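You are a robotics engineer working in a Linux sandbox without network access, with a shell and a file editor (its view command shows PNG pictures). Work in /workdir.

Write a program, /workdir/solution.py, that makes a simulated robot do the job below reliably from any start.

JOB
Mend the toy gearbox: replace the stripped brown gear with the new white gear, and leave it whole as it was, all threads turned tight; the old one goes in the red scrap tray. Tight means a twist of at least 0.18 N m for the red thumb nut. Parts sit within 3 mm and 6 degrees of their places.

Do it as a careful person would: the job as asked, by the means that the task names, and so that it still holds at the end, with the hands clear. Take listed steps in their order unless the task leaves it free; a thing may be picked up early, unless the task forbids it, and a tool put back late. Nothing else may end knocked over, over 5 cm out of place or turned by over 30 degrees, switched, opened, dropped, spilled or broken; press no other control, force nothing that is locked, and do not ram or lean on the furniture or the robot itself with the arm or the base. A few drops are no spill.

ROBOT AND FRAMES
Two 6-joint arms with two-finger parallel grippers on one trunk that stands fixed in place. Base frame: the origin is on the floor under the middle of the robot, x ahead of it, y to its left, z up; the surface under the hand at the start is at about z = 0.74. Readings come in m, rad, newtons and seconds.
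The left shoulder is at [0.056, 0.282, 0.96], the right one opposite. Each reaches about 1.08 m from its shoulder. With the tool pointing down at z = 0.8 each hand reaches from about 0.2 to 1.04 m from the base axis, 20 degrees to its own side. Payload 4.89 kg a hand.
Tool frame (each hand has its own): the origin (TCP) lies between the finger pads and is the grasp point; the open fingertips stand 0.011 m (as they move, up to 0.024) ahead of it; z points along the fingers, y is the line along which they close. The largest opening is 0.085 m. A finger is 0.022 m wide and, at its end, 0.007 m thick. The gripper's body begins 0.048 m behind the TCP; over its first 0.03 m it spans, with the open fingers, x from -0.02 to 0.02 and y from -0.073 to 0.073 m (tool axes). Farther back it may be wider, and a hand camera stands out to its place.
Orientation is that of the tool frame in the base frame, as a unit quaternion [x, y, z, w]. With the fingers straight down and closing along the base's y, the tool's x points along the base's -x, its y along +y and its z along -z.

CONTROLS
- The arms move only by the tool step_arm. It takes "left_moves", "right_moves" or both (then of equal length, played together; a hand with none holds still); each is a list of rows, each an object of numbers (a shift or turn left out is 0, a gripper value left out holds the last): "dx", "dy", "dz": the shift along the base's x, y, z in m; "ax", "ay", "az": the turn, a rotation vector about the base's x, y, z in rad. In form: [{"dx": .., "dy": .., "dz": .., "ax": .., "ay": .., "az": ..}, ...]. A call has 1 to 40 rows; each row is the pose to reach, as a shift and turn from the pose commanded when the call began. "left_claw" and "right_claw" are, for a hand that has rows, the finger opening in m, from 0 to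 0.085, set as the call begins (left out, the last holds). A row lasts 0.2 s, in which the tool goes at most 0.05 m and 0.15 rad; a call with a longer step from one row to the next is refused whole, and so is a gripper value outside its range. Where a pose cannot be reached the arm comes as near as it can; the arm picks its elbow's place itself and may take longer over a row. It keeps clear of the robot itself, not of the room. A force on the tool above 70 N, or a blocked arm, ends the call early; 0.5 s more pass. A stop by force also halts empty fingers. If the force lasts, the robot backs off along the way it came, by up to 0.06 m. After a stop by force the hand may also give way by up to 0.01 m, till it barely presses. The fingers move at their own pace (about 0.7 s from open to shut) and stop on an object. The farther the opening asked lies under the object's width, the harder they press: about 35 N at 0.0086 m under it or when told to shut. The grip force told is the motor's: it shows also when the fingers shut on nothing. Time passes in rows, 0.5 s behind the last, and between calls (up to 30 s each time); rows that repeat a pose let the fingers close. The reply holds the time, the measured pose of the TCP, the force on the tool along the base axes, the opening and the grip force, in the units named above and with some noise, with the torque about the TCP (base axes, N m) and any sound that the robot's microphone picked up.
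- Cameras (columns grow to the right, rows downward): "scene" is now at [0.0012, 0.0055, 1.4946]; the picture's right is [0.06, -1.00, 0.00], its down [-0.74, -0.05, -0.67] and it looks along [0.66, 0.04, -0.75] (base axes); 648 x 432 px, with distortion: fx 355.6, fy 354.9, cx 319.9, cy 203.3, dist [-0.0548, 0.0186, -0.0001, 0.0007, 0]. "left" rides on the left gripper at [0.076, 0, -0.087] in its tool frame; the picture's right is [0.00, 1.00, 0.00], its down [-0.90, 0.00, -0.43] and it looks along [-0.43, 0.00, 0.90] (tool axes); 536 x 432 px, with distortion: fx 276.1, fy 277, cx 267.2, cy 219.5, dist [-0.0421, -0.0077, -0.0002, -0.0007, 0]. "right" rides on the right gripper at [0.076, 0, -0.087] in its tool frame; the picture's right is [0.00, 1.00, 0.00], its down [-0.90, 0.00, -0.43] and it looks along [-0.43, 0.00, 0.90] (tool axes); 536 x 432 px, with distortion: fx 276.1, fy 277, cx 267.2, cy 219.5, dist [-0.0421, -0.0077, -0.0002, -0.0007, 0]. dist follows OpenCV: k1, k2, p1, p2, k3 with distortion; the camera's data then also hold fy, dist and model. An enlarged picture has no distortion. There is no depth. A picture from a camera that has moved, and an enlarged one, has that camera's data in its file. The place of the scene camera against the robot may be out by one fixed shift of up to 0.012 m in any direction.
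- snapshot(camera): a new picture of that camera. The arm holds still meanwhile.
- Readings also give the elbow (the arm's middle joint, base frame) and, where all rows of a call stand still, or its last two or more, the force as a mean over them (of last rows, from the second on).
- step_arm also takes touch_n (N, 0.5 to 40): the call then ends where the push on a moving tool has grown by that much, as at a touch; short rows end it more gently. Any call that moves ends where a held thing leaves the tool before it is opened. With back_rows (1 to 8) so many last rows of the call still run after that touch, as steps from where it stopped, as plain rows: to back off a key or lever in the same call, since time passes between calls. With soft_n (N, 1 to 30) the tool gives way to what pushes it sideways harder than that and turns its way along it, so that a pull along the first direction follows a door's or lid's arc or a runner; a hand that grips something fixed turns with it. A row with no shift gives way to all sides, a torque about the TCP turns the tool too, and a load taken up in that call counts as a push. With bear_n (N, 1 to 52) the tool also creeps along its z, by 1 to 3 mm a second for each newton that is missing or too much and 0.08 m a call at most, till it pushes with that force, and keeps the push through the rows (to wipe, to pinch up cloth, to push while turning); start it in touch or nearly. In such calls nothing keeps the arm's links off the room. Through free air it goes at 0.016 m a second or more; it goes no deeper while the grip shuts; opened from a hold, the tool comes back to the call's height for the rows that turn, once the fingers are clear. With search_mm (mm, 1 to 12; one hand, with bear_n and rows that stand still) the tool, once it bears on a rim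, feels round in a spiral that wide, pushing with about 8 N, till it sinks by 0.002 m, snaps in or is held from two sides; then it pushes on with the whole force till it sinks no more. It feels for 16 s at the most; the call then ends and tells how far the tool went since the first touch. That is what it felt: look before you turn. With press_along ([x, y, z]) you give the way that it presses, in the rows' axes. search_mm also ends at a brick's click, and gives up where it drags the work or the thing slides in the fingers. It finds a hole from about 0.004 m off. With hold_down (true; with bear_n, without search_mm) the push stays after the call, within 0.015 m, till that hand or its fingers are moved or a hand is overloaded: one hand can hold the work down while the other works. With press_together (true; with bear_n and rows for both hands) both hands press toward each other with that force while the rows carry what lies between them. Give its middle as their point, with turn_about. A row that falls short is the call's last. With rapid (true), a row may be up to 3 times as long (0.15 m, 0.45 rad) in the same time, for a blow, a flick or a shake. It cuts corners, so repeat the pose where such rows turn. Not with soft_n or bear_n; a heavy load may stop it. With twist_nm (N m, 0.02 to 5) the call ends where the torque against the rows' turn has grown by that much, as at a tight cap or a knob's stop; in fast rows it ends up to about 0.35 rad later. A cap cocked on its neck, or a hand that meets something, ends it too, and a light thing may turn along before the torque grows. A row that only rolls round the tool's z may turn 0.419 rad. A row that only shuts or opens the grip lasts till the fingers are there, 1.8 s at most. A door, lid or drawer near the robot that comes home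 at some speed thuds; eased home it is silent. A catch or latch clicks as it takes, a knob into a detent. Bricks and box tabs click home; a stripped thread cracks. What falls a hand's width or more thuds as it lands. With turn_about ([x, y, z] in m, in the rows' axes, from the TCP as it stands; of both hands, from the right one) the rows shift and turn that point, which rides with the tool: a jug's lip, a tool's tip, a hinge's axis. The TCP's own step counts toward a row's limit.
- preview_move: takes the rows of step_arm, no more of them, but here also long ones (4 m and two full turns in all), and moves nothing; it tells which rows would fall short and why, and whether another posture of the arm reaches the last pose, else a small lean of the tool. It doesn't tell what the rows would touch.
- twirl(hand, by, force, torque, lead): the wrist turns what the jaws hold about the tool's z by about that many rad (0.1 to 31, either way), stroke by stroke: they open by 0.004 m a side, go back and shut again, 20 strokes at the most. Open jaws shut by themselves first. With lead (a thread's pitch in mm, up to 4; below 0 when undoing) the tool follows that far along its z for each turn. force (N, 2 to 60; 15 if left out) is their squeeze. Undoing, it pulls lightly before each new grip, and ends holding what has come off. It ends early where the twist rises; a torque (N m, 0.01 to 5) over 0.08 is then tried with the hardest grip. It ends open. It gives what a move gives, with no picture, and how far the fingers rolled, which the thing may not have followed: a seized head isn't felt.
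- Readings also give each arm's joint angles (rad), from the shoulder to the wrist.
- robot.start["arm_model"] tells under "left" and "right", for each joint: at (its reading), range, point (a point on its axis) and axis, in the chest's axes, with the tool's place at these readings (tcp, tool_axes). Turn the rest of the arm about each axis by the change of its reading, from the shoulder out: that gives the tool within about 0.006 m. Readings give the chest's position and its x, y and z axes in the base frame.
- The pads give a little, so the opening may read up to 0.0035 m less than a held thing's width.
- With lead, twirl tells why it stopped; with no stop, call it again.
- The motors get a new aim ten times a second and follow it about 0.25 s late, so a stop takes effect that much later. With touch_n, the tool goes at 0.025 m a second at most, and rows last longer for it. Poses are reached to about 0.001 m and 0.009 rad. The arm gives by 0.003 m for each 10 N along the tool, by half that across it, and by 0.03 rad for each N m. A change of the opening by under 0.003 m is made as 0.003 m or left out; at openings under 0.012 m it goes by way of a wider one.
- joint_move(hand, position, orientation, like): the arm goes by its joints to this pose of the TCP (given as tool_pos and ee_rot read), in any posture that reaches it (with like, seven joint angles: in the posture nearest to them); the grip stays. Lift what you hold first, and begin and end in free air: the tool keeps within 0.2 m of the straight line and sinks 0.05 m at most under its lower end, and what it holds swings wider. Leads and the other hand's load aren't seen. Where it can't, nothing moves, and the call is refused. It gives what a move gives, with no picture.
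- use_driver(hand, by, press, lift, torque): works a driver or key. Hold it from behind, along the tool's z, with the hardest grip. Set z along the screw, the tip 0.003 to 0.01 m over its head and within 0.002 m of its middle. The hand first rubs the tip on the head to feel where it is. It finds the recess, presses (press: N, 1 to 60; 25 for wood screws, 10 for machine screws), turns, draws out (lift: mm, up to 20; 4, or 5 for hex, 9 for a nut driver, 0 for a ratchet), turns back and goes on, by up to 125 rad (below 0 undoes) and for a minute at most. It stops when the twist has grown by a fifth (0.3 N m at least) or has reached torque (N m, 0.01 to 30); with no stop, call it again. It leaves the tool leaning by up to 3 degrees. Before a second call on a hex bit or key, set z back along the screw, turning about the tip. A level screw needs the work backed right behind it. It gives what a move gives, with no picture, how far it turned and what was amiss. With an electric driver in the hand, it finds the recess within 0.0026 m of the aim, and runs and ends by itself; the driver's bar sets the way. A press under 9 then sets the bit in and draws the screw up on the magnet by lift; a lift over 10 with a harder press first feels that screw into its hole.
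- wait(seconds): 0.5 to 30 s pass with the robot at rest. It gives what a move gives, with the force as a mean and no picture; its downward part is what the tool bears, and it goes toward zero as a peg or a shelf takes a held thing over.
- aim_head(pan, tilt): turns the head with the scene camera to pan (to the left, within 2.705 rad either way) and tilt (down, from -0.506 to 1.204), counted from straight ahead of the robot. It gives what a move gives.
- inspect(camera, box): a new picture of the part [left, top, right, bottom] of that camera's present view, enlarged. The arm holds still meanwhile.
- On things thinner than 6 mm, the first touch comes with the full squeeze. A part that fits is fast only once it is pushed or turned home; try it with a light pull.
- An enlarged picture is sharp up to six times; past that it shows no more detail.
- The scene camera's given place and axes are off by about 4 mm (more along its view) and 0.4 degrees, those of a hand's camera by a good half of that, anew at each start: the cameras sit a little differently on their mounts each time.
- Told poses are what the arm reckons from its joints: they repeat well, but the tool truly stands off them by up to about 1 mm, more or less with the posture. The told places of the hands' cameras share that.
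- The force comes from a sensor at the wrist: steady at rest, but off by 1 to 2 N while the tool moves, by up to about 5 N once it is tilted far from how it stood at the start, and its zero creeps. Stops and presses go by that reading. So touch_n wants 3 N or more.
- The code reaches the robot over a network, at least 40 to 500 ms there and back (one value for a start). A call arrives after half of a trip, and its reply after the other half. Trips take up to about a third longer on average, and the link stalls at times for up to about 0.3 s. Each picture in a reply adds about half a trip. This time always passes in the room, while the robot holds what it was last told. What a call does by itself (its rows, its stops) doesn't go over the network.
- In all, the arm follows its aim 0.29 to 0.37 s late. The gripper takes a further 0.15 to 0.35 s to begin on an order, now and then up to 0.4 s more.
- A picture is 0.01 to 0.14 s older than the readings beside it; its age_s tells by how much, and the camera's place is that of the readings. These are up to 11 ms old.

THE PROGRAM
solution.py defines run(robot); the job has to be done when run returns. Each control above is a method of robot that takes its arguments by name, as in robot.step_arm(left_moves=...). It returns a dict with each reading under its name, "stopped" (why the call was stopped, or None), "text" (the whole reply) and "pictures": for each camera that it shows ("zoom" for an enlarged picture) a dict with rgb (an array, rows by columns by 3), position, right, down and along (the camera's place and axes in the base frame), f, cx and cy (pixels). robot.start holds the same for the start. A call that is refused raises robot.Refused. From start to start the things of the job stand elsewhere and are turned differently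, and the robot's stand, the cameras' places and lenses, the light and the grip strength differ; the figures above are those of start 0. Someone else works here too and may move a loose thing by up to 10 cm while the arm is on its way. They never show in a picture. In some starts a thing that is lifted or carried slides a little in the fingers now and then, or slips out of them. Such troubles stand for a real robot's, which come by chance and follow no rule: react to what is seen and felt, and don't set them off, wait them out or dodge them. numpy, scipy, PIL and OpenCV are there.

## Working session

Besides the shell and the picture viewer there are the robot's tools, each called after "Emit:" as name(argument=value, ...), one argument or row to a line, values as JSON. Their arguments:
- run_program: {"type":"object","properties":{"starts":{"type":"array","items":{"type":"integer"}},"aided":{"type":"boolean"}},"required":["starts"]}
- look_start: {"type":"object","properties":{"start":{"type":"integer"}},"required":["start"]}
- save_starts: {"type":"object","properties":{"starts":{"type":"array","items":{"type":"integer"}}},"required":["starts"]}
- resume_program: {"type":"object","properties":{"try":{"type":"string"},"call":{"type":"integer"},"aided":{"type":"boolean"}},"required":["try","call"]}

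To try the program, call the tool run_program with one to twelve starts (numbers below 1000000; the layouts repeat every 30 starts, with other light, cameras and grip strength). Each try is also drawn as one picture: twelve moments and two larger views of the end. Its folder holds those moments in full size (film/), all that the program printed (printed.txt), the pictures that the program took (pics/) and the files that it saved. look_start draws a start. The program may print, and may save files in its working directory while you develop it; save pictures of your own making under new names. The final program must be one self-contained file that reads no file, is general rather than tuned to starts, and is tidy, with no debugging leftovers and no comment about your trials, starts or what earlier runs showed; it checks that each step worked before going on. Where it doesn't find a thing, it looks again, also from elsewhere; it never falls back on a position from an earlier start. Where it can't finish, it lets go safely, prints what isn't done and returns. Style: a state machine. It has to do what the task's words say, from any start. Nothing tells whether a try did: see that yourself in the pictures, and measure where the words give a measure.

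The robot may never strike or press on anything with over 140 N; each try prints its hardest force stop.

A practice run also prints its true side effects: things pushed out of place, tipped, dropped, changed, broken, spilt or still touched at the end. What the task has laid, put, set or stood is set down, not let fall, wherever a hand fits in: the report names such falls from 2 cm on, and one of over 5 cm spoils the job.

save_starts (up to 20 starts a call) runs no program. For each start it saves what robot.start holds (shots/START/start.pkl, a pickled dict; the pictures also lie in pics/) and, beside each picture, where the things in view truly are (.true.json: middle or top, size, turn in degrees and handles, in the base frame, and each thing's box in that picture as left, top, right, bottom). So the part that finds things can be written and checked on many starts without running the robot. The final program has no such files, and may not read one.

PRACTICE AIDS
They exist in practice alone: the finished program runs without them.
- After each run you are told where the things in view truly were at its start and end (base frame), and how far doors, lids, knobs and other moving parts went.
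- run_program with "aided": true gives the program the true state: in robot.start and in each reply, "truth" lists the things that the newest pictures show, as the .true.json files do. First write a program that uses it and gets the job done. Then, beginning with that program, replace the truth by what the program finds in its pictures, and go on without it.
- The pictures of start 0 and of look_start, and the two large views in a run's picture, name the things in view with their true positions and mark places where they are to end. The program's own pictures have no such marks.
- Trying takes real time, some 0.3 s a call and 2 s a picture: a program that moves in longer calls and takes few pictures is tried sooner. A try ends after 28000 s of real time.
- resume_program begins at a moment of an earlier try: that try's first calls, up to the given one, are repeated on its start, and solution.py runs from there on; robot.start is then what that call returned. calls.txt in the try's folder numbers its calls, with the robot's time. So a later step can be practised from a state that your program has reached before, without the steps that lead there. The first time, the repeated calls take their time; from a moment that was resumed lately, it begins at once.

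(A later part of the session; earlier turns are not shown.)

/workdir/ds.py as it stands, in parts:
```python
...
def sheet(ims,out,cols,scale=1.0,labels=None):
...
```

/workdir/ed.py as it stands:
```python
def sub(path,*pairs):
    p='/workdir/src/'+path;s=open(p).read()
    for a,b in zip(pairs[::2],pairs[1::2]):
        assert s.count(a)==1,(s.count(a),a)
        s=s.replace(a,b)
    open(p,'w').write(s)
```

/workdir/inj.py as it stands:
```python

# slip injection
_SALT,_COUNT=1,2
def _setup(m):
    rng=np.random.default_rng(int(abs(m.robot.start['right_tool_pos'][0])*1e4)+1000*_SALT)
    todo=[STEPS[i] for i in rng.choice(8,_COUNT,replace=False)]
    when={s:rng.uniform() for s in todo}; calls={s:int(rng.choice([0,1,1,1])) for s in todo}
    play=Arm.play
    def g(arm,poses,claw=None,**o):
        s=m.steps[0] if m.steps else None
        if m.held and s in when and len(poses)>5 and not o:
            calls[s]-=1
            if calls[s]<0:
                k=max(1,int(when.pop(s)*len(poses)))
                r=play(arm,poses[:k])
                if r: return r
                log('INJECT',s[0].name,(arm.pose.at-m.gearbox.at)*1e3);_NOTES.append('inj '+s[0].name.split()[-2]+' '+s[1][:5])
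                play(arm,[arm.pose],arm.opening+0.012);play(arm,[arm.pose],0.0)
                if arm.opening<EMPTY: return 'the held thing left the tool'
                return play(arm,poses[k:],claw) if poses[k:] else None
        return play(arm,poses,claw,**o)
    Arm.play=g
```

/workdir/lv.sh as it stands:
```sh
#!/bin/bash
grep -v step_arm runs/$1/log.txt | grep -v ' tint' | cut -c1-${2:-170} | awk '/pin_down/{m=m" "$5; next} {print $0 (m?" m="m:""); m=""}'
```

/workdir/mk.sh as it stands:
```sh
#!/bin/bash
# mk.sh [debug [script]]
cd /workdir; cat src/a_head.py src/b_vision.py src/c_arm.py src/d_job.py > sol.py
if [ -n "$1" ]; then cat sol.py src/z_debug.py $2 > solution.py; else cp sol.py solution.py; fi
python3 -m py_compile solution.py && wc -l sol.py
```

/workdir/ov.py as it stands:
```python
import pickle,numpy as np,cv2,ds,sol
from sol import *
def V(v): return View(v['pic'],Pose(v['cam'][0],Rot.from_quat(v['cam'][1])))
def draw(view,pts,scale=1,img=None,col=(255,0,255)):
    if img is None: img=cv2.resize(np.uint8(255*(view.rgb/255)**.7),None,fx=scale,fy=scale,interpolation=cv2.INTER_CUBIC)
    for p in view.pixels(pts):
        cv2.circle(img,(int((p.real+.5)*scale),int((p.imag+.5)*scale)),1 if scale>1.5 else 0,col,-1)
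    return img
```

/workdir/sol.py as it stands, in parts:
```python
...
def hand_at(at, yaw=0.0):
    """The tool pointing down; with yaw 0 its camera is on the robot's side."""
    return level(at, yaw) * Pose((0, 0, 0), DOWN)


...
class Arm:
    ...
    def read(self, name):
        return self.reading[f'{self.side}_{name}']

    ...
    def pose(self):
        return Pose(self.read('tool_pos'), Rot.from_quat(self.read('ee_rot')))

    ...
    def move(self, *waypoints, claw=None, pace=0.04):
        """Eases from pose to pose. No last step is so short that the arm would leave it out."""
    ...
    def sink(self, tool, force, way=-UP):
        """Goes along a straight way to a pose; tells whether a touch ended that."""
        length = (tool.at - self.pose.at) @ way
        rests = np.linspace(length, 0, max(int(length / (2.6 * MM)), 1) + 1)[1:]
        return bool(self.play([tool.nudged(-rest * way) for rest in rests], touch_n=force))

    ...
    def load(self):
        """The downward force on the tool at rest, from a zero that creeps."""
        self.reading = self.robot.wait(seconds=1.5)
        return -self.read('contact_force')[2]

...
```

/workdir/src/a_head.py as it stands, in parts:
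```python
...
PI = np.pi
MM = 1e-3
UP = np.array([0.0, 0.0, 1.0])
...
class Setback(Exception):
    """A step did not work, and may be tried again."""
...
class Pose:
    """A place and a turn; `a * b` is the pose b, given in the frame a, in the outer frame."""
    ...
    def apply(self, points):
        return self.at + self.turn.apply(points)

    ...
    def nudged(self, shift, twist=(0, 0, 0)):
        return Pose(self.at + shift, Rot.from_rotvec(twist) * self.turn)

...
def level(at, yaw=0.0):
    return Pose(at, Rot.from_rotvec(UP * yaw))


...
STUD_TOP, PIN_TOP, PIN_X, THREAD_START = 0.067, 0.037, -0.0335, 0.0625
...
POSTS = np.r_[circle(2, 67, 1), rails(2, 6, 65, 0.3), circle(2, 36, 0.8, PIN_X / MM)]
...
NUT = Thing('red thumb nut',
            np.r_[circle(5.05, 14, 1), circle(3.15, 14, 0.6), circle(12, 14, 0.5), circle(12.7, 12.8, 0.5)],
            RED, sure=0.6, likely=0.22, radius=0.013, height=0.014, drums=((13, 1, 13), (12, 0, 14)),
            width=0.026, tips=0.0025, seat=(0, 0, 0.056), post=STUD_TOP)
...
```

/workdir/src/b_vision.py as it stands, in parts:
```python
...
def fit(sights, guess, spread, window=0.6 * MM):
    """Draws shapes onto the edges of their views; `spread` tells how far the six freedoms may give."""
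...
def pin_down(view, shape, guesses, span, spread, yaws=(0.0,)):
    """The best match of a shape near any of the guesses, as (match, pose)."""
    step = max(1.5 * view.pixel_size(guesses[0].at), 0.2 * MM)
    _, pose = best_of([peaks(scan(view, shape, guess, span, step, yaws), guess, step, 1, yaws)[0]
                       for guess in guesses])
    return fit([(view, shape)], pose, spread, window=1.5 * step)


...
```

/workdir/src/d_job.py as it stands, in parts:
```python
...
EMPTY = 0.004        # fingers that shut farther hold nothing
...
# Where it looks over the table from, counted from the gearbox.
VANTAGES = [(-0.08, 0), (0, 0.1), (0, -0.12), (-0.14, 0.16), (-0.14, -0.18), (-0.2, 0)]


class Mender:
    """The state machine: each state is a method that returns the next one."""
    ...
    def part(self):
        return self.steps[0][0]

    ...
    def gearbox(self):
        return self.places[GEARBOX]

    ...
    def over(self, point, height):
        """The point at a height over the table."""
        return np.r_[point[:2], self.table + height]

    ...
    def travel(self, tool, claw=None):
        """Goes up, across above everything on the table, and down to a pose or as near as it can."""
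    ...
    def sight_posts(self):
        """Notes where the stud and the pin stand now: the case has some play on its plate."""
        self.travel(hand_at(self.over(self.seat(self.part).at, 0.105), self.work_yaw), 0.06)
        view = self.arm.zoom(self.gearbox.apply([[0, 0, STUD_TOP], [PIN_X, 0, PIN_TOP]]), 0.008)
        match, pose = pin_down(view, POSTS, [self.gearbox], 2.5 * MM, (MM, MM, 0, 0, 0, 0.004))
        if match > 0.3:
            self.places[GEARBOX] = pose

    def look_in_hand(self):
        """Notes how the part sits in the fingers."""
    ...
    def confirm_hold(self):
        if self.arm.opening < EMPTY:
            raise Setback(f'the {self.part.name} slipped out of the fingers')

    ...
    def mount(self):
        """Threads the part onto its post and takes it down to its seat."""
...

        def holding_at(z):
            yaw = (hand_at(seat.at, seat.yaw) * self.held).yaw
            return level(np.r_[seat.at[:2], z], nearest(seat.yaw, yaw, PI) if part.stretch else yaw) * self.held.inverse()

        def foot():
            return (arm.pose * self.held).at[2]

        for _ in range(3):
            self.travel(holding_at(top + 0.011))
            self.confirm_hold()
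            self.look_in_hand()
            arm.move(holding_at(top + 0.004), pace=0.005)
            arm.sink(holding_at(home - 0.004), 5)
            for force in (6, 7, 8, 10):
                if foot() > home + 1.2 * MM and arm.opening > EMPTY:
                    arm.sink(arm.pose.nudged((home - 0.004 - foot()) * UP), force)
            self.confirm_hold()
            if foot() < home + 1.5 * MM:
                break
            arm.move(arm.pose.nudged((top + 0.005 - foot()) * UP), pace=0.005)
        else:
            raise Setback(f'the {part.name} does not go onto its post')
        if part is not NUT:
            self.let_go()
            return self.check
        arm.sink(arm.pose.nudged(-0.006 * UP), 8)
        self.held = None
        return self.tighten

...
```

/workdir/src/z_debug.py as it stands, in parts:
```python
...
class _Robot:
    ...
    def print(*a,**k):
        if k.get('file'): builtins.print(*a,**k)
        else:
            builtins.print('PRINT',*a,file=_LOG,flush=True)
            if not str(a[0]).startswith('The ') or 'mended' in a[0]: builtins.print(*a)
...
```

Emit:
run_program(
  starts=[4,5,12,2],
  aided=true,
)

```text
start 4: the program ran to its end; ended at 744 s after 192 calls; force stops 0; side effects: none; picture: runs/021_start4/film.png
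truly, at the start (base frame, m): gearbox case middle [0.672, -0.13, 0.776], turned -90.0 degrees; new white gear middle [0.762, -0.187, 0.751], turned -118.0 degrees; orange gear middle [0.672, -0.158, 0.759], turned -90.0 degrees; green gear middle [0.672, -0.191, 0.762], turned -90.0 degrees; blue gear middle [0.672, -0.13, 0.768], turned -90.0 degrees; clear bridge middle [0.672, -0.13, 0.791], turned -90.0 degrees; red thumb nut middle [0.672, -0.13, 0.803], turned -90.0 degrees; stripped brown gear middle [0.672, -0.096, 0.763], turned -90.0 degrees; scrap tray top [0.537, -0.009, 0.744], turned -62.0 degrees; red lamp lens middle [0.537, -0.505, 0.747], turned -90.0 degrees; circuit board middle [0.652, -0.495, 0.748], turned 0.0 degrees; green power button middle [0.537, -0.56, 0.752], turned -90.0 degrees; red scrap tray middle [0.537, -0.009, 0.752], turned -62.0 degrees; handset case middle [0.547, -0.68, 0.748], turned -90.0 degrees
truly, at the end (base frame, m): gearbox case middle [0.672, -0.129, 0.776], turned -90.0 degrees; new white gear middle [0.672, -0.096, 0.763], turned 157.0 degrees; orange gear middle [0.672, -0.158, 0.759], turned -90.0 degrees; green gear middle [0.672, -0.191, 0.762], turned -89.0 degrees; blue gear middle [0.672, -0.129, 0.768], turned -89.0 degrees; clear bridge middle [0.672, -0.129, 0.791], turned -90.0 degrees; red thumb nut middle [0.672, -0.129, 0.803], turned 52.0 degrees; stripped brown gear middle [0.537, -0.01, 0.755], turned -90.0 degrees; scrap tray top [0.537, -0.009, 0.744], turned -62.0 degrees; red scrap tray middle [0.537, -0.009, 0.752], turned -62.0 degrees; gearbox leaflet middle [0.958, -0.201, 0.873], turned -101.0 degrees; circuit board middle [0.652, -0.495, 0.748], turned 0.0 degrees
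The gearbox is mended.
VERDICT ok t=743 []

start 5: the program ran to its end; ended at 800 s after 256 calls; force stops 0; side effects: none; picture: runs/021_start5/film.png
truly, at the start (base frame, m): gearbox case middle [0.872, -0.03, 0.776], turned -90.0 degrees; new white gear middle [0.806, -0.238, 0.751], turned -180.0 degrees; orange gear middle [0.872, -0.058, 0.759], turned -90.0 degrees; green gear middle [0.872, -0.091, 0.762], turned -90.0 degrees; blue gear middle [0.872, -0.03, 0.768], turned -90.0 degrees; clear bridge middle [0.872, -0.03, 0.791], turned -90.0 degrees; red thumb nut middle [0.872, -0.03, 0.803], turned -90.0 degrees; stripped brown gear middle [0.872, 0.004, 0.763], turned -90.0 degrees; scrap tray top [0.971, 0.005, 0.744], turned -179.0 degrees; red lamp lens middle [0.737, -0.405, 0.747], turned -90.0 degrees; green power button middle [0.737, -0.46, 0.752], turned -90.0 degrees; circuit board middle [0.852, -0.395, 0.748], turned 0.0 degrees; handset case middle [0.747, -0.58, 0.748], turned -90.0 degrees
truly, at the end (base frame, m): gearbox case middle [0.872, -0.03, 0.776], turned -90.0 degrees; new white gear middle [0.872, 0.003, 0.763], turned -179.0 degrees; orange gear middle [0.872, -0.059, 0.759], turned -89.0 degrees; green gear middle [0.873, -0.091, 0.762], turned -90.0 degrees; blue gear middle [0.872, -0.03, 0.768], turned -89.0 degrees; clear bridge middle [0.872, -0.03, 0.791], turned -90.0 degrees; red thumb nut middle [0.872, -0.03, 0.803], turned 70.0 degrees; stripped brown gear middle [0.968, 0.004, 0.755], turned 24.0 degrees; scrap tray top [0.971, 0.005, 0.744], turned -179.0 degrees; red scrap tray middle [0.971, 0.005, 0.752], turned -179.0 degrees; gearbox leaflet middle [1.191, 0.009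, 0.873], turned -82.0 degrees; circuit board middle [0.852, -0.395, 0.748], turned 0.0 degrees
Trying again: the new white gear does not go onto its post.
The gearbox is mended.
VERDICT ok t=800 []

start 12: the program ran to its end; ended at 743 s after 223 calls; force stops 0; side effects: none; picture: runs/021_start12/film.png
truly, at the start (base frame, m): gearbox case middle [0.672, -0.13, 0.776], turned -90.0 degrees; new white gear middle [0.775, -0.194, 0.751], turned -62.0 degrees; orange gear middle [0.672, -0.158, 0.759], turned -90.0 degrees; green gear middle [0.672, -0.191, 0.762], turned -90.0 degrees; blue gear middle [0.672, -0.13, 0.768], turned -90.0 degrees; clear bridge middle [0.672, -0.13, 0.791], turned -90.0 degrees; red thumb nut middle [0.672, -0.13, 0.803], turned -90.0 degrees; stripped brown gear middle [0.672, -0.096, 0.763], turned -90.0 degrees; scrap tray top [0.643, 0.055, 0.744], turned -94.0 degrees; red scrap tray middle [0.643, 0.055, 0.752], turned -94.0 degrees; circuit board middle [0.652, -0.495, 0.748], turned 0.0 degrees; red lamp lens middle [0.537, -0.505, 0.747], turned -90.0 degrees; green power button middle [0.537, -0.56, 0.752], turned -90.0 degrees; gearbox leaflet middle [0.951, -0.135, 0.873], turned -97.0 degrees
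truly, at the end (base frame, m): gearbox case middle [0.672, -0.13, 0.776], turned -90.0 degrees; new white gear middle [0.671, -0.097, 0.763], turned 168.0 degrees; orange gear middle [0.672, -0.159, 0.759], turned -90.0 degrees; green gear middle [0.672, -0.192, 0.762], turned -89.0 degrees; blue gear middle [0.672, -0.131, 0.768], turned -90.0 degrees; clear bridge middle [0.672, -0.13, 0.791], turned -90.0 degrees; red thumb nut middle [0.672, -0.13, 0.803], turned 88.0 degrees; stripped brown gear middle [0.643, 0.056, 0.755], turned -99.0 degrees; scrap tray top [0.643, 0.055, 0.744], turned -94.0 degrees; red scrap tray middle [0.643, 0.055, 0.752], turned -94.0 degrees; gearbox leaflet middle [0.951, -0.135, 0.873], turned -97.0 degrees; circuit board middle [0.652, -0.495, 0.748], turned 0.0 degrees
Trying again: stopped in row 31 (right hand): the held thing left the tool; the commanded pose is now the measured one.
Trying again: stopped in row 16 (right hand): the held thing left the tool; the commanded pose is now the measured one.
The gearbox is mended.
VERDICT ok t=743 []

start 2: the program ran to its end; ended at 689 s after 193 calls; force stops 0; side effects: none; picture: runs/021_start2/film.png
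truly, at the start (base frame, m): gearbox case middle [0.772, 0.02, 0.776], turned -90.0 degrees; new white gear middle [0.727, -0.169, 0.751], turned -167.0 degrees; orange gear middle [0.772, -0.009, 0.759], turned -90.0 degrees; green gear middle [0.772, -0.042, 0.762], turned -90.0 degrees; blue gear middle [0.772, 0.02, 0.768], turned -90.0 degrees; clear bridge middle [0.772, 0.02, 0.791], turned -90.0 degrees; red thumb nut middle [0.772, 0.02, 0.803], turned -90.0 degrees; stripped brown gear middle [0.772, 0.053, 0.763], turned -90.0 degrees; scrap tray top [0.671, 0.21, 0.744], turned -68.0 degrees; red lamp lens middle [0.637, -0.355, 0.747], turned -90.0 degrees; circuit board middle [0.752, -0.345, 0.748], turned 0.0 degrees; green power button middle [0.637, -0.41, 0.752], turned -90.0 degrees; red scrap tray middle [0.671, 0.21, 0.752], turned -68.0 degrees; handset case middle [0.647, -0.53, 0.748], turned -90.0 degrees; handset cover middle [0.877, -0.53, 0.76], turned -90.0 degrees
truly, at the end (base frame, m): gearbox case middle [0.772, 0.02, 0.776], turned -90.0 degrees; new white gear middle [0.772, 0.054, 0.763], turned -166.0 degrees; orange gear middle [0.772, -0.008, 0.759], turned -90.0 degrees; green gear middle [0.772, -0.041, 0.762], turned -89.0 degrees; blue gear middle [0.772, 0.021, 0.768], turned -89.0 degrees; clear bridge middle [0.772, 0.02, 0.791], turned -90.0 degrees; red thumb nut middle [0.772, 0.02, 0.803], turned 77.0 degrees; stripped brown gear middle [0.671, 0.211, 0.755], turned -90.0 degrees; scrap tray top [0.671, 0.21, 0.744], turned -68.0 degrees; red scrap tray middle [0.671, 0.21, 0.752], turned -68.0 degrees; gearbox leaflet middle [1.066, -0.024, 0.873], turned -75.0 degrees; circuit board middle [0.752, -0.345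, 0.748], turned 0.0 degrees
The gearbox is mended.
VERDICT ok t=689 []
```

```bash
cd /workdir && grep -n -A75 'STATE prepare new white' runs/021_start5/log.txt | head -100 | cut -c1-175 | cut -d- -f2- | sed 's/  */ /g'
```

```text
154: 376.6 STATE prepare new white gear 
 383.3 step_arm 27 {'right_claw': 0.06} [870.2 3.1 846.6] F [0.2, 0.0, 0.5] w 60.1 
 383.3 pin_down v25 match 0.79 [871.96 -29.54 741.2 ] tilt 0.0
 383.3 POSTS err [-0.04 -0.54 1.2 ] tilt 0.0/0 yaw -89.9/-90.0 at [0.872, -0.029, 0.776]
 383.3 STATE seek new white gear 
 388.1 step_arm 18 {'right_claw': 0.085} [ 792.8 -29.3 1000.3] F [-0.3, 0.3, -0.3] w 84.8 
 388.1 pin_down v27 match 0.43 [ 807.67 -237.09 742.35] tilt 0.1
 388.1 RECOG new white gear err [1.96 0.16 1.2 ] tilt 0.0/0 yaw -0.0/-180.0 at [0.806, -0.238, 0.751]
 393.3 step_arm 17 {'right_claw': 0.032} [ 807.4 -237.4 863. ] F [0.0, 0.3, 1.0] w 32.0 
 393.3 pin_down v28 match 0.42 [ 807.02 -237.26 742.05] tilt 0.2
 393.3 RECOG new white gear err [0.95 0.37 1.2 ] tilt 0.0/0 yaw -0.0/-180.0 at [0.806, -0.238, 0.751]
 393.3 STATE pick_up new white gear 
 393.3 PLAN new white gear at [ -65.01 -208.09 -0. ] lean [0. 0.] yaw -90 w 16/32 held [-0. 0. 33.26] [ 0. -0. -1.] intr 0.0 low 9.5
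 395.7 step_arm 3 {'right_claw': 0.032} [ 807.1 -238.2 797.7] F [0.6, 0.0, 0.6] w 32.0 
 398.2 step_arm 8 {'touch_n': 5} [ 807.8 -236.9 774.4] F [0.4, 0.0, 0.8] w 32.0 
 399.8 step_arm 1 {'right_claw': 0.0} [ 807.8 -236.9 774.5] F [0.0, 0.3, 0.7] w 16.1 
 402.2 step_arm 8 {} [ 807.3 -237. 802.2] F [-0.2, 0.0, -0.1] w 16.1 
 402.2 STATE carry new white gear 
 402.2 pin_down v29 match 0.25 [ 807.36 -237.23 769.54] tilt 0.4
 402.2 HAND new white gear [-0.33 0.11 32.72] err [0.23 0.67 1.48] tilt 0.0/0 yaw -0.0/-180.0 at [0.807, -0.238, 0.779]
 402.2 STATE mount new white gear 
 409.3 step_arm 28 {} [872.1 3.7 821.7] F [0.4, -0.1, 1.2] w 16.1 
 409.3 pin_down v30 match 0.26 [872.46 3.57 789.23] tilt 0.8
 409.3 HAND new white gear [-0.18 0.14 32.55] err [0.24 1.51 2.15] tilt 0.5/0 yaw -0.0/-180.0 at [0.872, 0.002, 0.798]
 411.1 step_arm 2 {} [871.7 4.7 814.8] F [0.1, -0.4, 0.7] w 16.1 
 412.7 step_arm 12 {'touch_n': 5} [871.7 3.8 812.8] F [0.3, 0.0, 0.7] w 16.1 stopped in row 4 (right hand): the force on the tool changed 
 414.0 step_arm 11 {'touch_n': 6} [871.6 3.8 812.8] F [-0.2, 0.5, 1.7] w 16.1 stopped in row 3 (right hand): the force on the tool changed 
 415.4 step_arm 11 {'touch_n': 7} [871.6 3.8 812.8] F [0.2, 0.2, 0.9] w 16.1 stopped in row 3 (right hand): the force on the tool changed 
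 416.8 step_arm 11 {'touch_n': 8} [871.5 3.8 812.8] F [-0.5, 0.5, 1.7] w 16.1 stopped in row 4 (right hand): the force on the tool changed 
 418.3 step_arm 11 {'touch_n': 10} [871.5 3.8 812.7] F [-0.3, 0.0, 1.4] w 16.1 stopped in row 4 (right hand): the force on the tool changed 
 419.3 step_arm 1 {} [871.8 3.8 815.5] F [0.0, -0.1, 0.6] w 16.1 
 420.3 step_arm 1 {} [871.6 3.9 821.7] F [0.0, -0.1, 0.1] w 16.1 
 420.3 pin_down v31 match 0.26 [871.59 3.75 789.24] tilt 0.2
 420.3 HAND new white gear [-0.18 0.14 32.53] err [0.5 1.72 2.17] tilt 0.2/0 yaw -0.0/-180.0 at [0.871, 0.002, 0.798]
 422.3 step_arm 2 {} [872.2 5. 814.6] F [0.3, -0.1, 0.7] w 16.1 
 423.7 step_arm 12 {'touch_n': 5} [872. 3.8 813. ] F [0.2, -0.2, 1.4] w 16.1 stopped in row 4 (right hand): the force on the tool changed 
 425.1 step_arm 12 {'touch_n': 6} [872. 3.8 813. ] F [0.5, -0.3, 0.3] w 16.1 stopped in row 3 (right hand): the force on the tool changed 
 426.5 step_arm 12 {'touch_n': 7} [871.9 3.8 813. ] F [0.1, -0.2, 0.7] w 16.1 stopped in row 3 (right hand): the force on the tool changed 
 428.0 step_arm 12 {'touch_n': 8} [871.9 3.8 812.9] F [0.4, -0.1, 1.0] w 16.1 stopped in row 4 (right hand): the force on the tool changed 
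 429.5 step_arm 11 {'touch_n': 10} [871.8 3.8 812.9] F [0.4, -0.1, 0.5] w 16.1 stopped in row 4 (right hand): the force on the tool changed 
 430.5 step_arm 1 {} [871.6 3.6 815.3] F [0.1, -0.6, 0.1] w 16.1 
 431.8 step_arm 1 {} [872.2 4.2 821.7] F [0.2, 0.3, 0.0] w 16.1 
 431.8 pin_down v32 match 0.26 [872.25 4.05 789.21] tilt 0.2
 431.8 HAND new white gear [-0.18 0.15 32.54] err [0.17 1.02 2.16] tilt 0.0/0 yaw 0.5/-180.0 at [0.872, 0.003, 0.798]
 433.7 step_arm 2 {} [872.2 4.2 815.1] F [0.3, -0.1, 0.7] w 16.1 
 435.0 step_arm 12 {'touch_n': 5} [872.2 4. 812.6] F [-0.3, -0.2, 1.3] w 16.1 stopped in row 3 (right hand): the force on the tool changed 
 436.4 step_arm 11 {'touch_n': 6} [872.2 4. 812.6] F [-0.1, -0.1, 1.4] w 16.1 stopped in row 3 (right hand): the force on the tool changed 
 437.7 step_arm 11 {'touch_n': 7} [872.1 4. 812.6] F [-0.4, -0.4, 1.6] w 16.1 stopped in row 3 (right hand): the force on the tool changed 
 439.2 step_arm 11 {'touch_n': 8} [872.1 4. 812.6] F [-0.1, -0.5, 1.3] w 16.1 stopped in row 4 (right hand): the force on the tool changed 
 440.7 step_arm 11 {'touch_n': 10} [872.1 4. 812.6] F [0.2, -0.2, 1.3] w 16.1 stopped in row 4 (right hand): the force on the tool changed 
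 441.9 step_arm 1 {} [871.7 4.2 815.9] F [0.1, -0.2, 0.0] w 16.1 
 441.9 STATE recover new white gear the new white gear does not go onto its post
PRINT Trying again: the new white gear does not go onto its post.
 441.9 SPOT new white gear [-91.25 48.3 -0. ]
 445.9 step_arm 16 {} [780.7 19.1 808.3] F [0.4, 0.2, 0.4] w 16.1 
 449.7 step_arm 17 {'touch_n': 3.5} [781. 18.9 774.9] F [-0.3, 0.4, 2.0] w 16.1 stopped in row 15 (right hand): the force on the tool change 
 451.4 step_arm 1 {'right_claw': 0.032100000000000004} [781. 18.9 774.8] F [0.1, 0.3, 1.0] w 32.0 
 453.2 step_arm 5 {} [780.7 18.9 804.5] F [0.3, 0.1, -0.1] w 32.0 
212: 453.2 STATE prepare new white gear 
 455.6 step_arm 8 {'right_claw': 0.06} [870.3 2.9 847. ] F [-0.1, 0.0, 0.3] w 60.1 
 455.6 pin_down v33 match 0.77 [872.63 -29.43 741.2 ] tilt 0.0
 455.6 POSTS err [ 0.63 -0.43 1.2 ] tilt 0.0/0 yaw -90.0/-90.0 at [0.872, -0.029, 0.776]
 455.6 STATE seek new white gear 
 457.8 step_arm 5 {'right_claw': 0.032} [781.5 18.4 861.9] F [0.2, -0.1, 0.7] w 32.0 
 457.8 pin_down v34 match 0.41 [781.49 18.52 741.74] tilt 0.2
 457.8 RECOG new white gear err [1.43 1.28 1.2 ] tilt 0.0/0 yaw -0.0/180.0 at [0.78, 0.017, 0.751]
 457.8 STATE pick_up new white gear 
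 457.8 PLAN new white gear at [-91.19 47.71 -0. ] lean [0. 0.] yaw -90 w 16/32 held [ 0. 0. 33.26] [-0. -0. -1.] intr 0.0 low 9.5
 460.1 step_arm 3 {'right_claw': 0.032} [781.1 18.3 798. ] F [0.3, 0.5, 0.8] w 32.0 
 462.8 step_arm 9 {'touch_n': 5} [781.5 18.6 774.5] F [0.2, 0.3, 0.4] w 32.0 
 464.4 step_arm 1 {'right_claw': 0.0} [781.5 18.6 774. ] F [0.1, -0.3, 0.7] w 16.1 
 466.8 step_arm 8 {} [781.4 18.7 802.3] F [-0.1, 0.0, 0.3] w 16.1 
 466.8 STATE carry new white gear 
 466.8 pin_down v35 match 0.27 [781.52 18.75 770.47] tilt 0.2
 466.8 HAND new white gear [ 0.04 0.06 31.83] err [0.46 1.74 2.47] tilt 0.0/0 yaw -0.0/180.0 at [0.781, 0.017, 0.779]
 466.8 STATE mount new white gear 
 471.4 step_arm 16 {} [872.3 3.9 821. ] F [0.2, -0.1, 0.6] w 16.1 
 471.4 pin_down v36 match 0.26 [872.23 4.14 789.36] tilt 0.1
 471.4 HAND new white gear [ 0.14 0.05 31.73] err [0.2 2.07 2.27] tilt 0.4/0 yaw 0.5/-180.0 at [0.872, 0.002, 0.798]
 473.2 step_arm 2 {} [872.2 3.6 813.7] F [0.0, 0.5, -0.1] w 16.1 
 474.7 step_arm 12 {'touch_n': 5} [873. 3.9 811.9] F [-0.4, 0.2, 1.4] w 16.1 stopped in row 4 (right hand): the force on the tool changed 
 476.0 step_arm 11 {'touch_n': 6} [872.9 3.9 811.9] F [-0.7, -0.1, 1.4] w 16.1 stopped in row 3 (right hand): the force on the tool changed 
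 477.5 step_arm 11 {'touch_n': 7} [872.9 3.9 811.9] F [0.1, 0.1, 1.5] w 16.1 stopped in row 4 (right hand): the force on the tool changed 
 478.9 step_arm 11 {'touch_n': 8} [872.8 3.8 811.9] F [-0.4, 0.3, 1.6] w 16.1 stopped in row 4 (right hand): the force on the tool changed 
 480.4 step_arm 11 {'touch_n': 10} [872.7 3.8 811.9] F [-0.1, -0.4, 1.5] w 16.1 stopped in row 4 (right hand): the force on the tool changed 
 481.5 step_arm 1 {} [872.9 3.8 814.6] F [0.0, 0.1, 0.3] w 16.1 
 482.5 step_arm 1 {} [872.9 3.8 821.1] F [0.1, -0.1, -0.5] w 16.1 
 482.5 pin_down v37 match 0.26 [873.11 3.97 789.41] tilt 0.4
 482.5 HAND new white gear [ 0.12 0.05 31.73] err [1.01 1.92 2.37] tilt 0.2/0 yaw 0.5/-180.0 at [0.872, 0.002, 0.798]
 484.4 step_arm 2 {} [873. 4.7 813.8] F [0.1, 0.5, 0.4] w 16.1 
 485.8 step_arm 12 {'touch_n': 5} [871.8 3.3 812.1] F [0.2, -0.2, 0.9] w 16.1 stopped in row 3 (right hand): the force on the tool changed 
 487.1 step_arm 11 {'touch_n': 6} [871.7 3.3 812.1] F [0.3, -0.1, 0.5] w 16.1 stopped in row 3 (right hand): the force on the tool changed 
 488.5 step_arm 11 {'touch_n': 7} [872.3 3.4 812.1] F [-0.3, -0.1, 1.0] w 16.1 stopped in row 3 (right hand): the force on the tool changed 
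 490.0 step_arm 11 {'touch_n': 8} [872.2 3.4 812.1] F [0.0, -0.5, 0.6] w 16.1 stopped in row 3 (right hand): the force on the tool changed 
 491.5 step_arm 11 {'touch_n': 10} [872.1 3.4 812.1] F [0.1, 0.1, 0.5] w 16.1 stopped in row 4 (right hand): the force on the tool changed 
 492.5 step_arm 1 {} [872.1 3.5 814.4] F [0.5, -0.1, 0.3] w 16.1 
 493.5 step_arm 1 {} [872.5 4.5 820.6] F [0.1, -0.5, 0.5] w 16.1 
 493.5 pin_down v38 match 0.26 [872.77 4.7 788.98] tilt 0.5
 493.5 HAND new white gear [ 0.14 0.06 31.7 ] err [0.61 1.64 1.9 ] tilt 0.2/0 yaw 0.5/-179.0 at [0.872, 0.003, 0.798]
 495.4 step_arm 2 {} [872.6 3.4 814.3] F [0.7, -0.4, 0.4] w 16.1 
```

```bash
cd /workdir && ./lv.sh 021_start12 200 | grep -E 'PLAN|STUDY|recover|NORECOG|SPOT' | sed 's/  */ /g'
```

```text
 255.9 SPOT red thumb nut [-93.77 -0.31 0. ]
 263.0 STATE recover red thumb nut stopped in row 31 (right hand): the held thing left the tool; the commanded pose is now the measured one
 283.6 STUDY red thumb nut clue [-81.6 2.4] err [ 0.17 0.13 -0.22] tilt 0.6/0 yaw -26.1/107.0 at [0.592, -0.127, 0.747] m= 0.58
 289.2 PLAN clear bridge at [ 0.33 -0.72 46. ] lean [0. 0.] yaw -90 w 22/38 held [-0. 0. 25.56] [ 0. 0. -1.] intr 0.0 low 48.0
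 297.0 SPOT clear bridge [-133.77 -0.31 0. ]
 312.1 PLAN blue gear at [ 0.31 -0.68 12. ] lean [0. 0.] yaw -90 w 18/34 held [ 0. -0. 46.21] [ 0. 0. -1.] intr 0.0 low 34.5
 322.9 SPOT blue gear [-135.77 151.69 0. ]
 347.8 PLAN stripped brown gear at [ 0.41 33.02 12. ] lean [0. 0.] yaw -90 w 16/32 held [ 0. 0. 33.26] [-0. -0. -1.] intr 0.0 low 21.5
 383.7 PLAN new white gear at [102.86 -63.96 0. ] lean [0. 0.] yaw 0 w 16/32 held [ 0. 0. 33.26] [-0. 0. -1.] intr 0.0 low 9.5
 396.5 STATE recover new white gear stopped in row 16 (right hand): the held thing left the tool; the commanded pose is now the measured one
 420.2 STUDY new white gear clue [ 62.4 -24. ] err [0.53 0.54 0.41] tilt 10.1/10 yaw -16.4/-102.0 at [0.731, -0.154, 0.754] m= 0.33
 420.2 PLAN new white gear at [ 57.25 -23.07 3.48] lean [ 0. 10.] yaw -1 w 16/32 held [ 0. -0. 33.26] [-0. -0. -1.] intr 0.0 low 10.9
 456.1 PLAN blue gear at [-136.15 152.71 0. ] lean [0. 0.] yaw -90 w 18/34 held [ 0. -0. 46.21] [ 0. -0. -1.] intr 0.0 low 22.5
 494.2 PLAN clear bridge at [-134.14 -0.11 0. ] lean [0. 0.] yaw -90 w 22/38 held [ 0. 0. 25.56] [ 0. 0. -1.] intr 0.0 low 2.0
 519.5 PLAN red thumb nut at [-80.71 3.49 0. ] lean [0. 0.] yaw -86 w 26/42 held [-0. 0. 25.83] [ 0. 0. -1.] intr 0.2 low 2.5
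```

```bash
cd /workdir && for r in runs/018_* runs/021_*; do echo -n "$r "; awk '/STATE/{if(st=="mount")printf "%s:%d ",p,n; st=$3;p=$5;n=0} /HAND/{n++} END{print ""}' $r/log.txt; done; grep -h CAL runs/018_*/log.txt runs/021_*/log.txt | cut -c1-110; grep -A12 '495.4' runs/021_start5/log.txt | cut -c1-150| sed 's/  */ /g'; ./lv.sh 021_start5 | grep -E 'HAND|POSTS|RECOG' | cut -c1-110 | head -16
```

```text
runs/018_start0 white:1 gear:2 bridge:1 thumb:1 
runs/018_start1 white:1 gear:1 bridge:1 thumb:1 
runs/018_start11 white:1 gear:1 bridge:1 thumb:1 
runs/018_start12 white:1 gear:1 
runs/018_start14 white:1 gear:1 bridge:1 thumb:1 
runs/018_start19 white:1 gear:1 bridge:2 thumb:1 
runs/018_start23 white:1 gear:1 bridge:1 thumb:1 
runs/018_start24 white:1 gear:1 bridge:1 thumb:1 
runs/018_start25 white:1 gear:1 bridge:1 thumb:1 
runs/018_start4 
runs/018_start5 
runs/018_start6 white:1 gear:1 bridge:1 thumb:1 
runs/021_start12 white:0 white:1 gear:2 bridge:1 thumb:1 
runs/021_start2 white:1 gear:1 bridge:1 thumb:1 
runs/021_start4 white:1 gear:1 bridge:1 thumb:1 
runs/021_start5 white:3 white:3 gear:1 bridge:1 thumb:1 
  38.4   CAL table 739.10 [ 77.27  -0.89 -84.86] err [ 0.39 -0.38 -0.9 ] tilt 0.0/0 yaw -90.3/-90.0 at [0.722,
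  38.0   CAL table 740.00 [ 73.38   1.81 -88.46] err [-0.23  0.07 -0.  ] tilt 0.0/0 yaw -89.8/-90.0 at [0.722,
  48.2   CAL table 740.10 [ 75.08  -1.19 -83.15] err [-0.01  0.04  0.1 ] tilt 0.0/0 yaw -90.0/-90.0 at [0.872,
  38.7   CAL table 740.20 [ 76.62  -0.21 -88.53] err [0.08 0.45 0.2 ] tilt 0.0/0 yaw -90.0/-90.0 at [0.672, -0
  43.8   CAL table 740.10 [ 75.38   2.19 -88.06] err [0.03 0.49 0.1 ] tilt 0.0/0 yaw -89.9/-90.0 at [0.722, -0
  44.0   CAL table 739.10 [ 76.77  -0.74 -90.76] err [-0.12 -0.46 -0.9 ] tilt 0.0/0 yaw -89.8/-90.0 at [0.872,
  37.6   CAL table 739.40 [ 73.35   0.59 -86.7 ] err [ 0.32 -0.96 -0.6 ] tilt 0.0/0 yaw -90.1/-90.0 at [0.772,
  39.3   CAL table 739.70 [ 75.04  -1.04 -87.12] err [-0.32 -0.01 -0.3 ] tilt 0.0/0 yaw -90.1/-90.0 at [0.772,
  39.7   CAL table 739.90 [ 75.06   1.56 -85.3 ] err [-0.21 -0.2  -0.1 ] tilt 0.0/0 yaw -90.2/-90.0 at [0.772,
  48.2   CAL table 739.90 [ 71.04   0.87 -82.58] err [-0.11  0.35 -0.1 ] tilt 0.0/0 yaw -90.0/-90.0 at [0.672,
  41.8   CAL table 741.10 [ 76.61   0.48 -85.2 ] err [0.73 0.84 1.1 ] tilt 0.0/0 yaw -90.0/-90.0 at [0.872, -0
  43.2   CAL table 740.10 [ 72.47   0.54 -86.73] err [0.12 0.11 0.1 ] tilt 0.0/0 yaw -90.0/-90.0 at [0.722, -0
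  39.2   CAL table 740.10 [ 76.94  -0.62 -88.74] err [0.04 0.45 0.1 ] tilt 0.0/0 yaw -90.0/-90.0 at [0.672, -0
  38.6   CAL table 740.80 [ 76.5    1.5  -87.13] err [-0.26  0.16  0.8 ] tilt 0.0/0 yaw -89.9/-90.0 at [0.772,
  48.3   CAL table 740.10 [ 70.75   0.36 -82.85] err [-0.16  0.14  0.1 ] tilt 0.0/0 yaw -90.0/-90.0 at [0.672,
  41.9   CAL table 741.20 [ 76.94   0.47 -86.69] err [0.75 0.99 1.2 ] tilt 0.0/0 yaw -90.0/-90.0 at [0.872, -0
 495.4 step_arm 2 {} [872.6 3.4 814.3] F [0.7, -0.4, 0.4] w 16.1 
 498.6 step_arm 12 {'touch_n': 5} [872.6 4.1 786.1] F [-0.4, -0.2, 1.9] w 16.1 stopped in row 12 (right hand): the force on the tool change 
 499.9 step_arm 2 {'touch_n': 6} [873. 4.3 786.1] F [-0.9, 0.1, 2.0] w 16.1 stopped in row 2 (right hand): the force on the tool changed 
 501.4 step_arm 2 {'touch_n': 7} [873.1 4.4 786.1] F [-0.4, -0.3, 2.2] w 16.1 stopped in row 2 (right hand): the force on the tool changed 
 502.8 step_arm 2 {'touch_n': 8} [873.2 4.5 786. ] F [-1.0, 0.0, 1.8] w 16.1 stopped in row 2 (right hand): the force on the tool changed 
 504.2 step_arm 1 {'right_claw': 0.032100000000000004} [873.2 4.5 785.9] F [-0.7, -0.2, 0.7] w 32.0 
 506.0 step_arm 5 {} [871.2 3.7 815.7] F [0.3, -0.6, 0.3] w 32.0 
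 506.0 STATE check new white gear 
 507.3 step_arm 2 {'right_claw': 0.032} [867.8 1. 863.5] F [-0.2, -0.2, 0.6] w 32.0 
 507.3 pin_down v39 match 0.37 [873.52 4.64 754.88] tilt 0.4
 507.3 RECOG new white gear err [0.47 0.94 1.2 ] tilt 0.0/0 yaw -90.0/-179.0 at [0.873, 0.003, 0.763]
PRINT The new white gear is mounted.
 507.3 STATE prepare blue gear 
  43.5   RECOG red thumb nut err [0.36 1.23 1.2 ] tilt 0.0/0 yaw -90.0/-90.0 at [0.872, -0.03, 0.803] m= 0.89
 259.1   HAND red thumb nut [ 0.21  0.13 22.42] err [0.67 0.54 2.18] tilt 0.2/0 yaw 89.6/-93.0 at [0.872, -0.0
 278.3   RECOG red thumb nut err [1.   1.16 1.2 ] tilt 0.0/0 yaw -90.0/88.0 at [0.78, -0.038, 0.747] m= 0.95
 280.3   RECOG clear bridge err [0.15 1.24 1.2 ] tilt 0.0/0 yaw -89.7/-90.0 at [0.872, -0.03, 0.791] m= 0.89
 288.6   HAND clear bridge [-0.19 -0.1  24.36] err [0.04 1.32 1.54] tilt 0.2/0 yaw -89.7/-90.0 at [0.872, -0.0
 302.7   RECOG clear bridge err [0.74 1.44 1.2 ] tilt 0.0/0 yaw -90.0/-90.0 at [0.726, -0.031, 0.745] m= 0.81
 305.2   RECOG blue gear err [0.65 0.59 1.7 ] tilt 0.0/0 yaw -90.0/-90.0 at [0.872, -0.029, 0.768] m= 0.43
 316.7   HAND blue gear [ 0.31 -0.09 46.46] err [1.07 0.48 1.74] tilt 0.0/0 yaw -90.0/-90.0 at [0.872, -0.029,
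 330.3   RECOG blue gear err [1.2  0.26 1.7 ] tilt 0.0/0 yaw -90.0/-90.0 at [0.75, -0.178, 0.756] m= 0.55
 335.0   RECOG red scrap tray err [1.12 1.58 1.2 ] tilt 0.0/0 yaw 1.2/-179.0 at [0.971, 0.005, 0.752] m= 0.92
 339.1   RECOG red scrap tray err [0.4  0.56 1.2 ] tilt 0.0/0 yaw 1.1/-179.0 at [0.971, 0.005, 0.752] m= 0.87
 345.6   RECOG stripped brown gear err [0.6  0.86 1.2 ] tilt 0.0/0 yaw -90.0/-90.0 at [0.872, 0.004, 0.763] m=
 358.2   HAND stripped brown gear [ 0.95 -0.01 32.39] err [0.18 1.15 2.91] tilt 0.0/0 yaw -90.0/-90.0 at [0.87
 365.2   RECOG red scrap tray err [0.51 0.82 1.2 ] tilt 0.0/0 yaw 1.2/-179.0 at [0.971, 0.005, 0.752] m= 0.64
 376.6   RECOG stripped brown gear err [1.06 0.47 1.2 ] tilt 0.0/0 yaw 24.7/24.0 at [0.968, 0.004, 0.755] m= 0
 383.3   POSTS err [-0.04 -0.54  1.2 ] tilt 0.0/0 yaw -89.9/-90.0 at [0.872, -0.029, 0.776] m= 0.79
```

```bash
cd /workdir && cat > t24.py <<'E'
from ov import *
import glob
ims=[]
for r,i in (('021_start5',25),('021_start2',None),('021_start4',None)):
    d=pickle.load(open(f'runs/{r}/views.pkl','rb'))
    v=[v for v in d['views'] if 'sight_posts' in v['by']][0];view=V(v)
    g=level(np.r_[v['truth']['gearbox case']['centre'][:2],d['table']],-PI/2)
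    m,p=pin_down(view,POSTS,[g],2.5*MM,(MM,MM,0,0,0,.004))
    a=fit([(view,POSTS[POSTS[:,2]>.05])],p,(MM,MM,0,0,0,0))[1];b=fit([(view,POSTS[POSTS[:,2]<.05])],p,(MM,MM,0,0,0,0))[1]
    print(m,(a.at-p.at)*1e3,(b.at-p.at)*1e3)
    ims.append(draw(view,p.apply(POSTS[:,:3]),2)[150:720,300:780])
ds.sheet(ims,'sheet.png',3,1,['5','2','4'])
E
python3 t24.py
```

```text
0.7891205041533218 [ 2.09090881e-02 -2.07319300e-01  1.66237024e-07] [-1.31038668e-03  1.91547047e-01  1.14136811e-07]
0.8647876678761772 [-1.95513918e-03  1.82132899e-01  1.36255340e-07] [ 2.62399942e-03 -2.36527208e-01  1.39813605e-07]
0.7661902490442694 [7.55682939e-03 1.10313902e-01 1.57671987e-07] [ 2.97245675e-03 -1.76021047e-01  3.73425735e-08]
```

View /workdir/sheet.png

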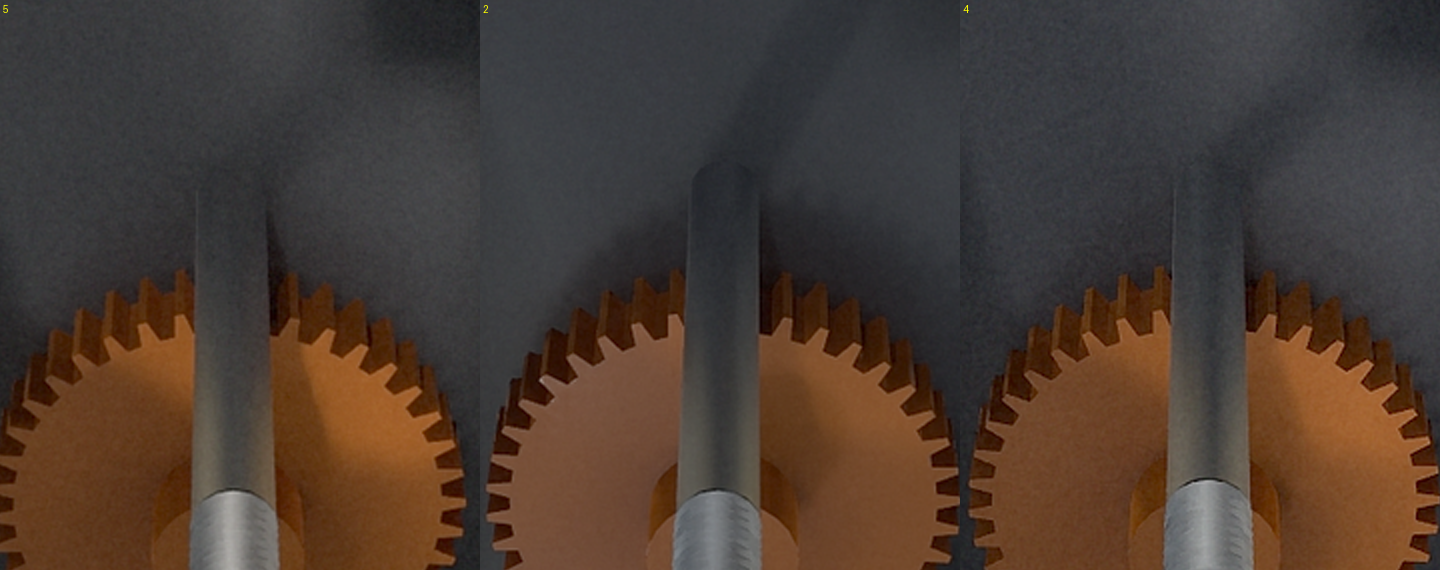

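```bash
cd /workdir && python3 - <<'E'
from ed import sub
s=open('src/d_job.py').read()
old=s[s.index("        for _ in range(3):\n            self.travel(holding_at"):s.index("        if part is not NUT:\n")]
new='''        self.travel(holding_at(top + 0.011))
        for miss in FEELERS:
            self.confirm_hold()
            self.look_in_hand()
            seat = self.seat(part) * Pose([miss.real, miss.imag, 0])
            arm.move(holding_at(top + 0.005), pace=0.005)
            arm.sink(holding_at(home - 0.004), 5)
            for force in (6, 7, 8, 10):
                if home + 1.2 * MM < foot() < top and arm.opening > EMPTY:
                    arm.sink(arm.pose.nudged((home - 0.004 - foot()) * UP), force)
            self.confirm_hold()
            if foot() < home + 1.5 * MM:
                break
            arm.move(arm.pose.nudged((top + 0.01 - foot()) * UP), pace=0.005)
        else:
            raise Setback(f'the {part.name} does not go onto its post')
'''
sub('d_job.py',old,new,
'''VANTAGES = [(-0.08, 0), (0, 0.1), (0, -0.12), (-0.14, 0.16), (-0.14, -0.18), (-0.2, 0)]
''','''VANTAGES = [(-0.08, 0), (0, 0.1), (0, -0.12), (-0.14, 0.16), (-0.14, -0.18), (-0.2, 0)]
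# Where a part feels for its post, along (real) and across the gearbox.
FEELERS = np.array([0, -1.3, 1.3, 1.3j, -1.3j, -1.5 + 1.5j, 1.5 + 1.5j, 1.5 - 1.5j, -1.5 - 1.5j, -2.8, 2.8]) * MM
''',
'''        self.travel(hand_at(self.over(self.seat(self.part).at, 0.105), self.work_yaw), 0.06)
''','''        between = level(self.gearbox.apply([PIN_X / 2, 0, 0.105]), self.work_yaw)
        self.travel(hand_at(between.apply([self.arm.mount.at[0], 0, 0]), self.work_yaw), 0.06)
''')
E
./mk.sh debug inj.py
```

```text
1293 sol.py
```

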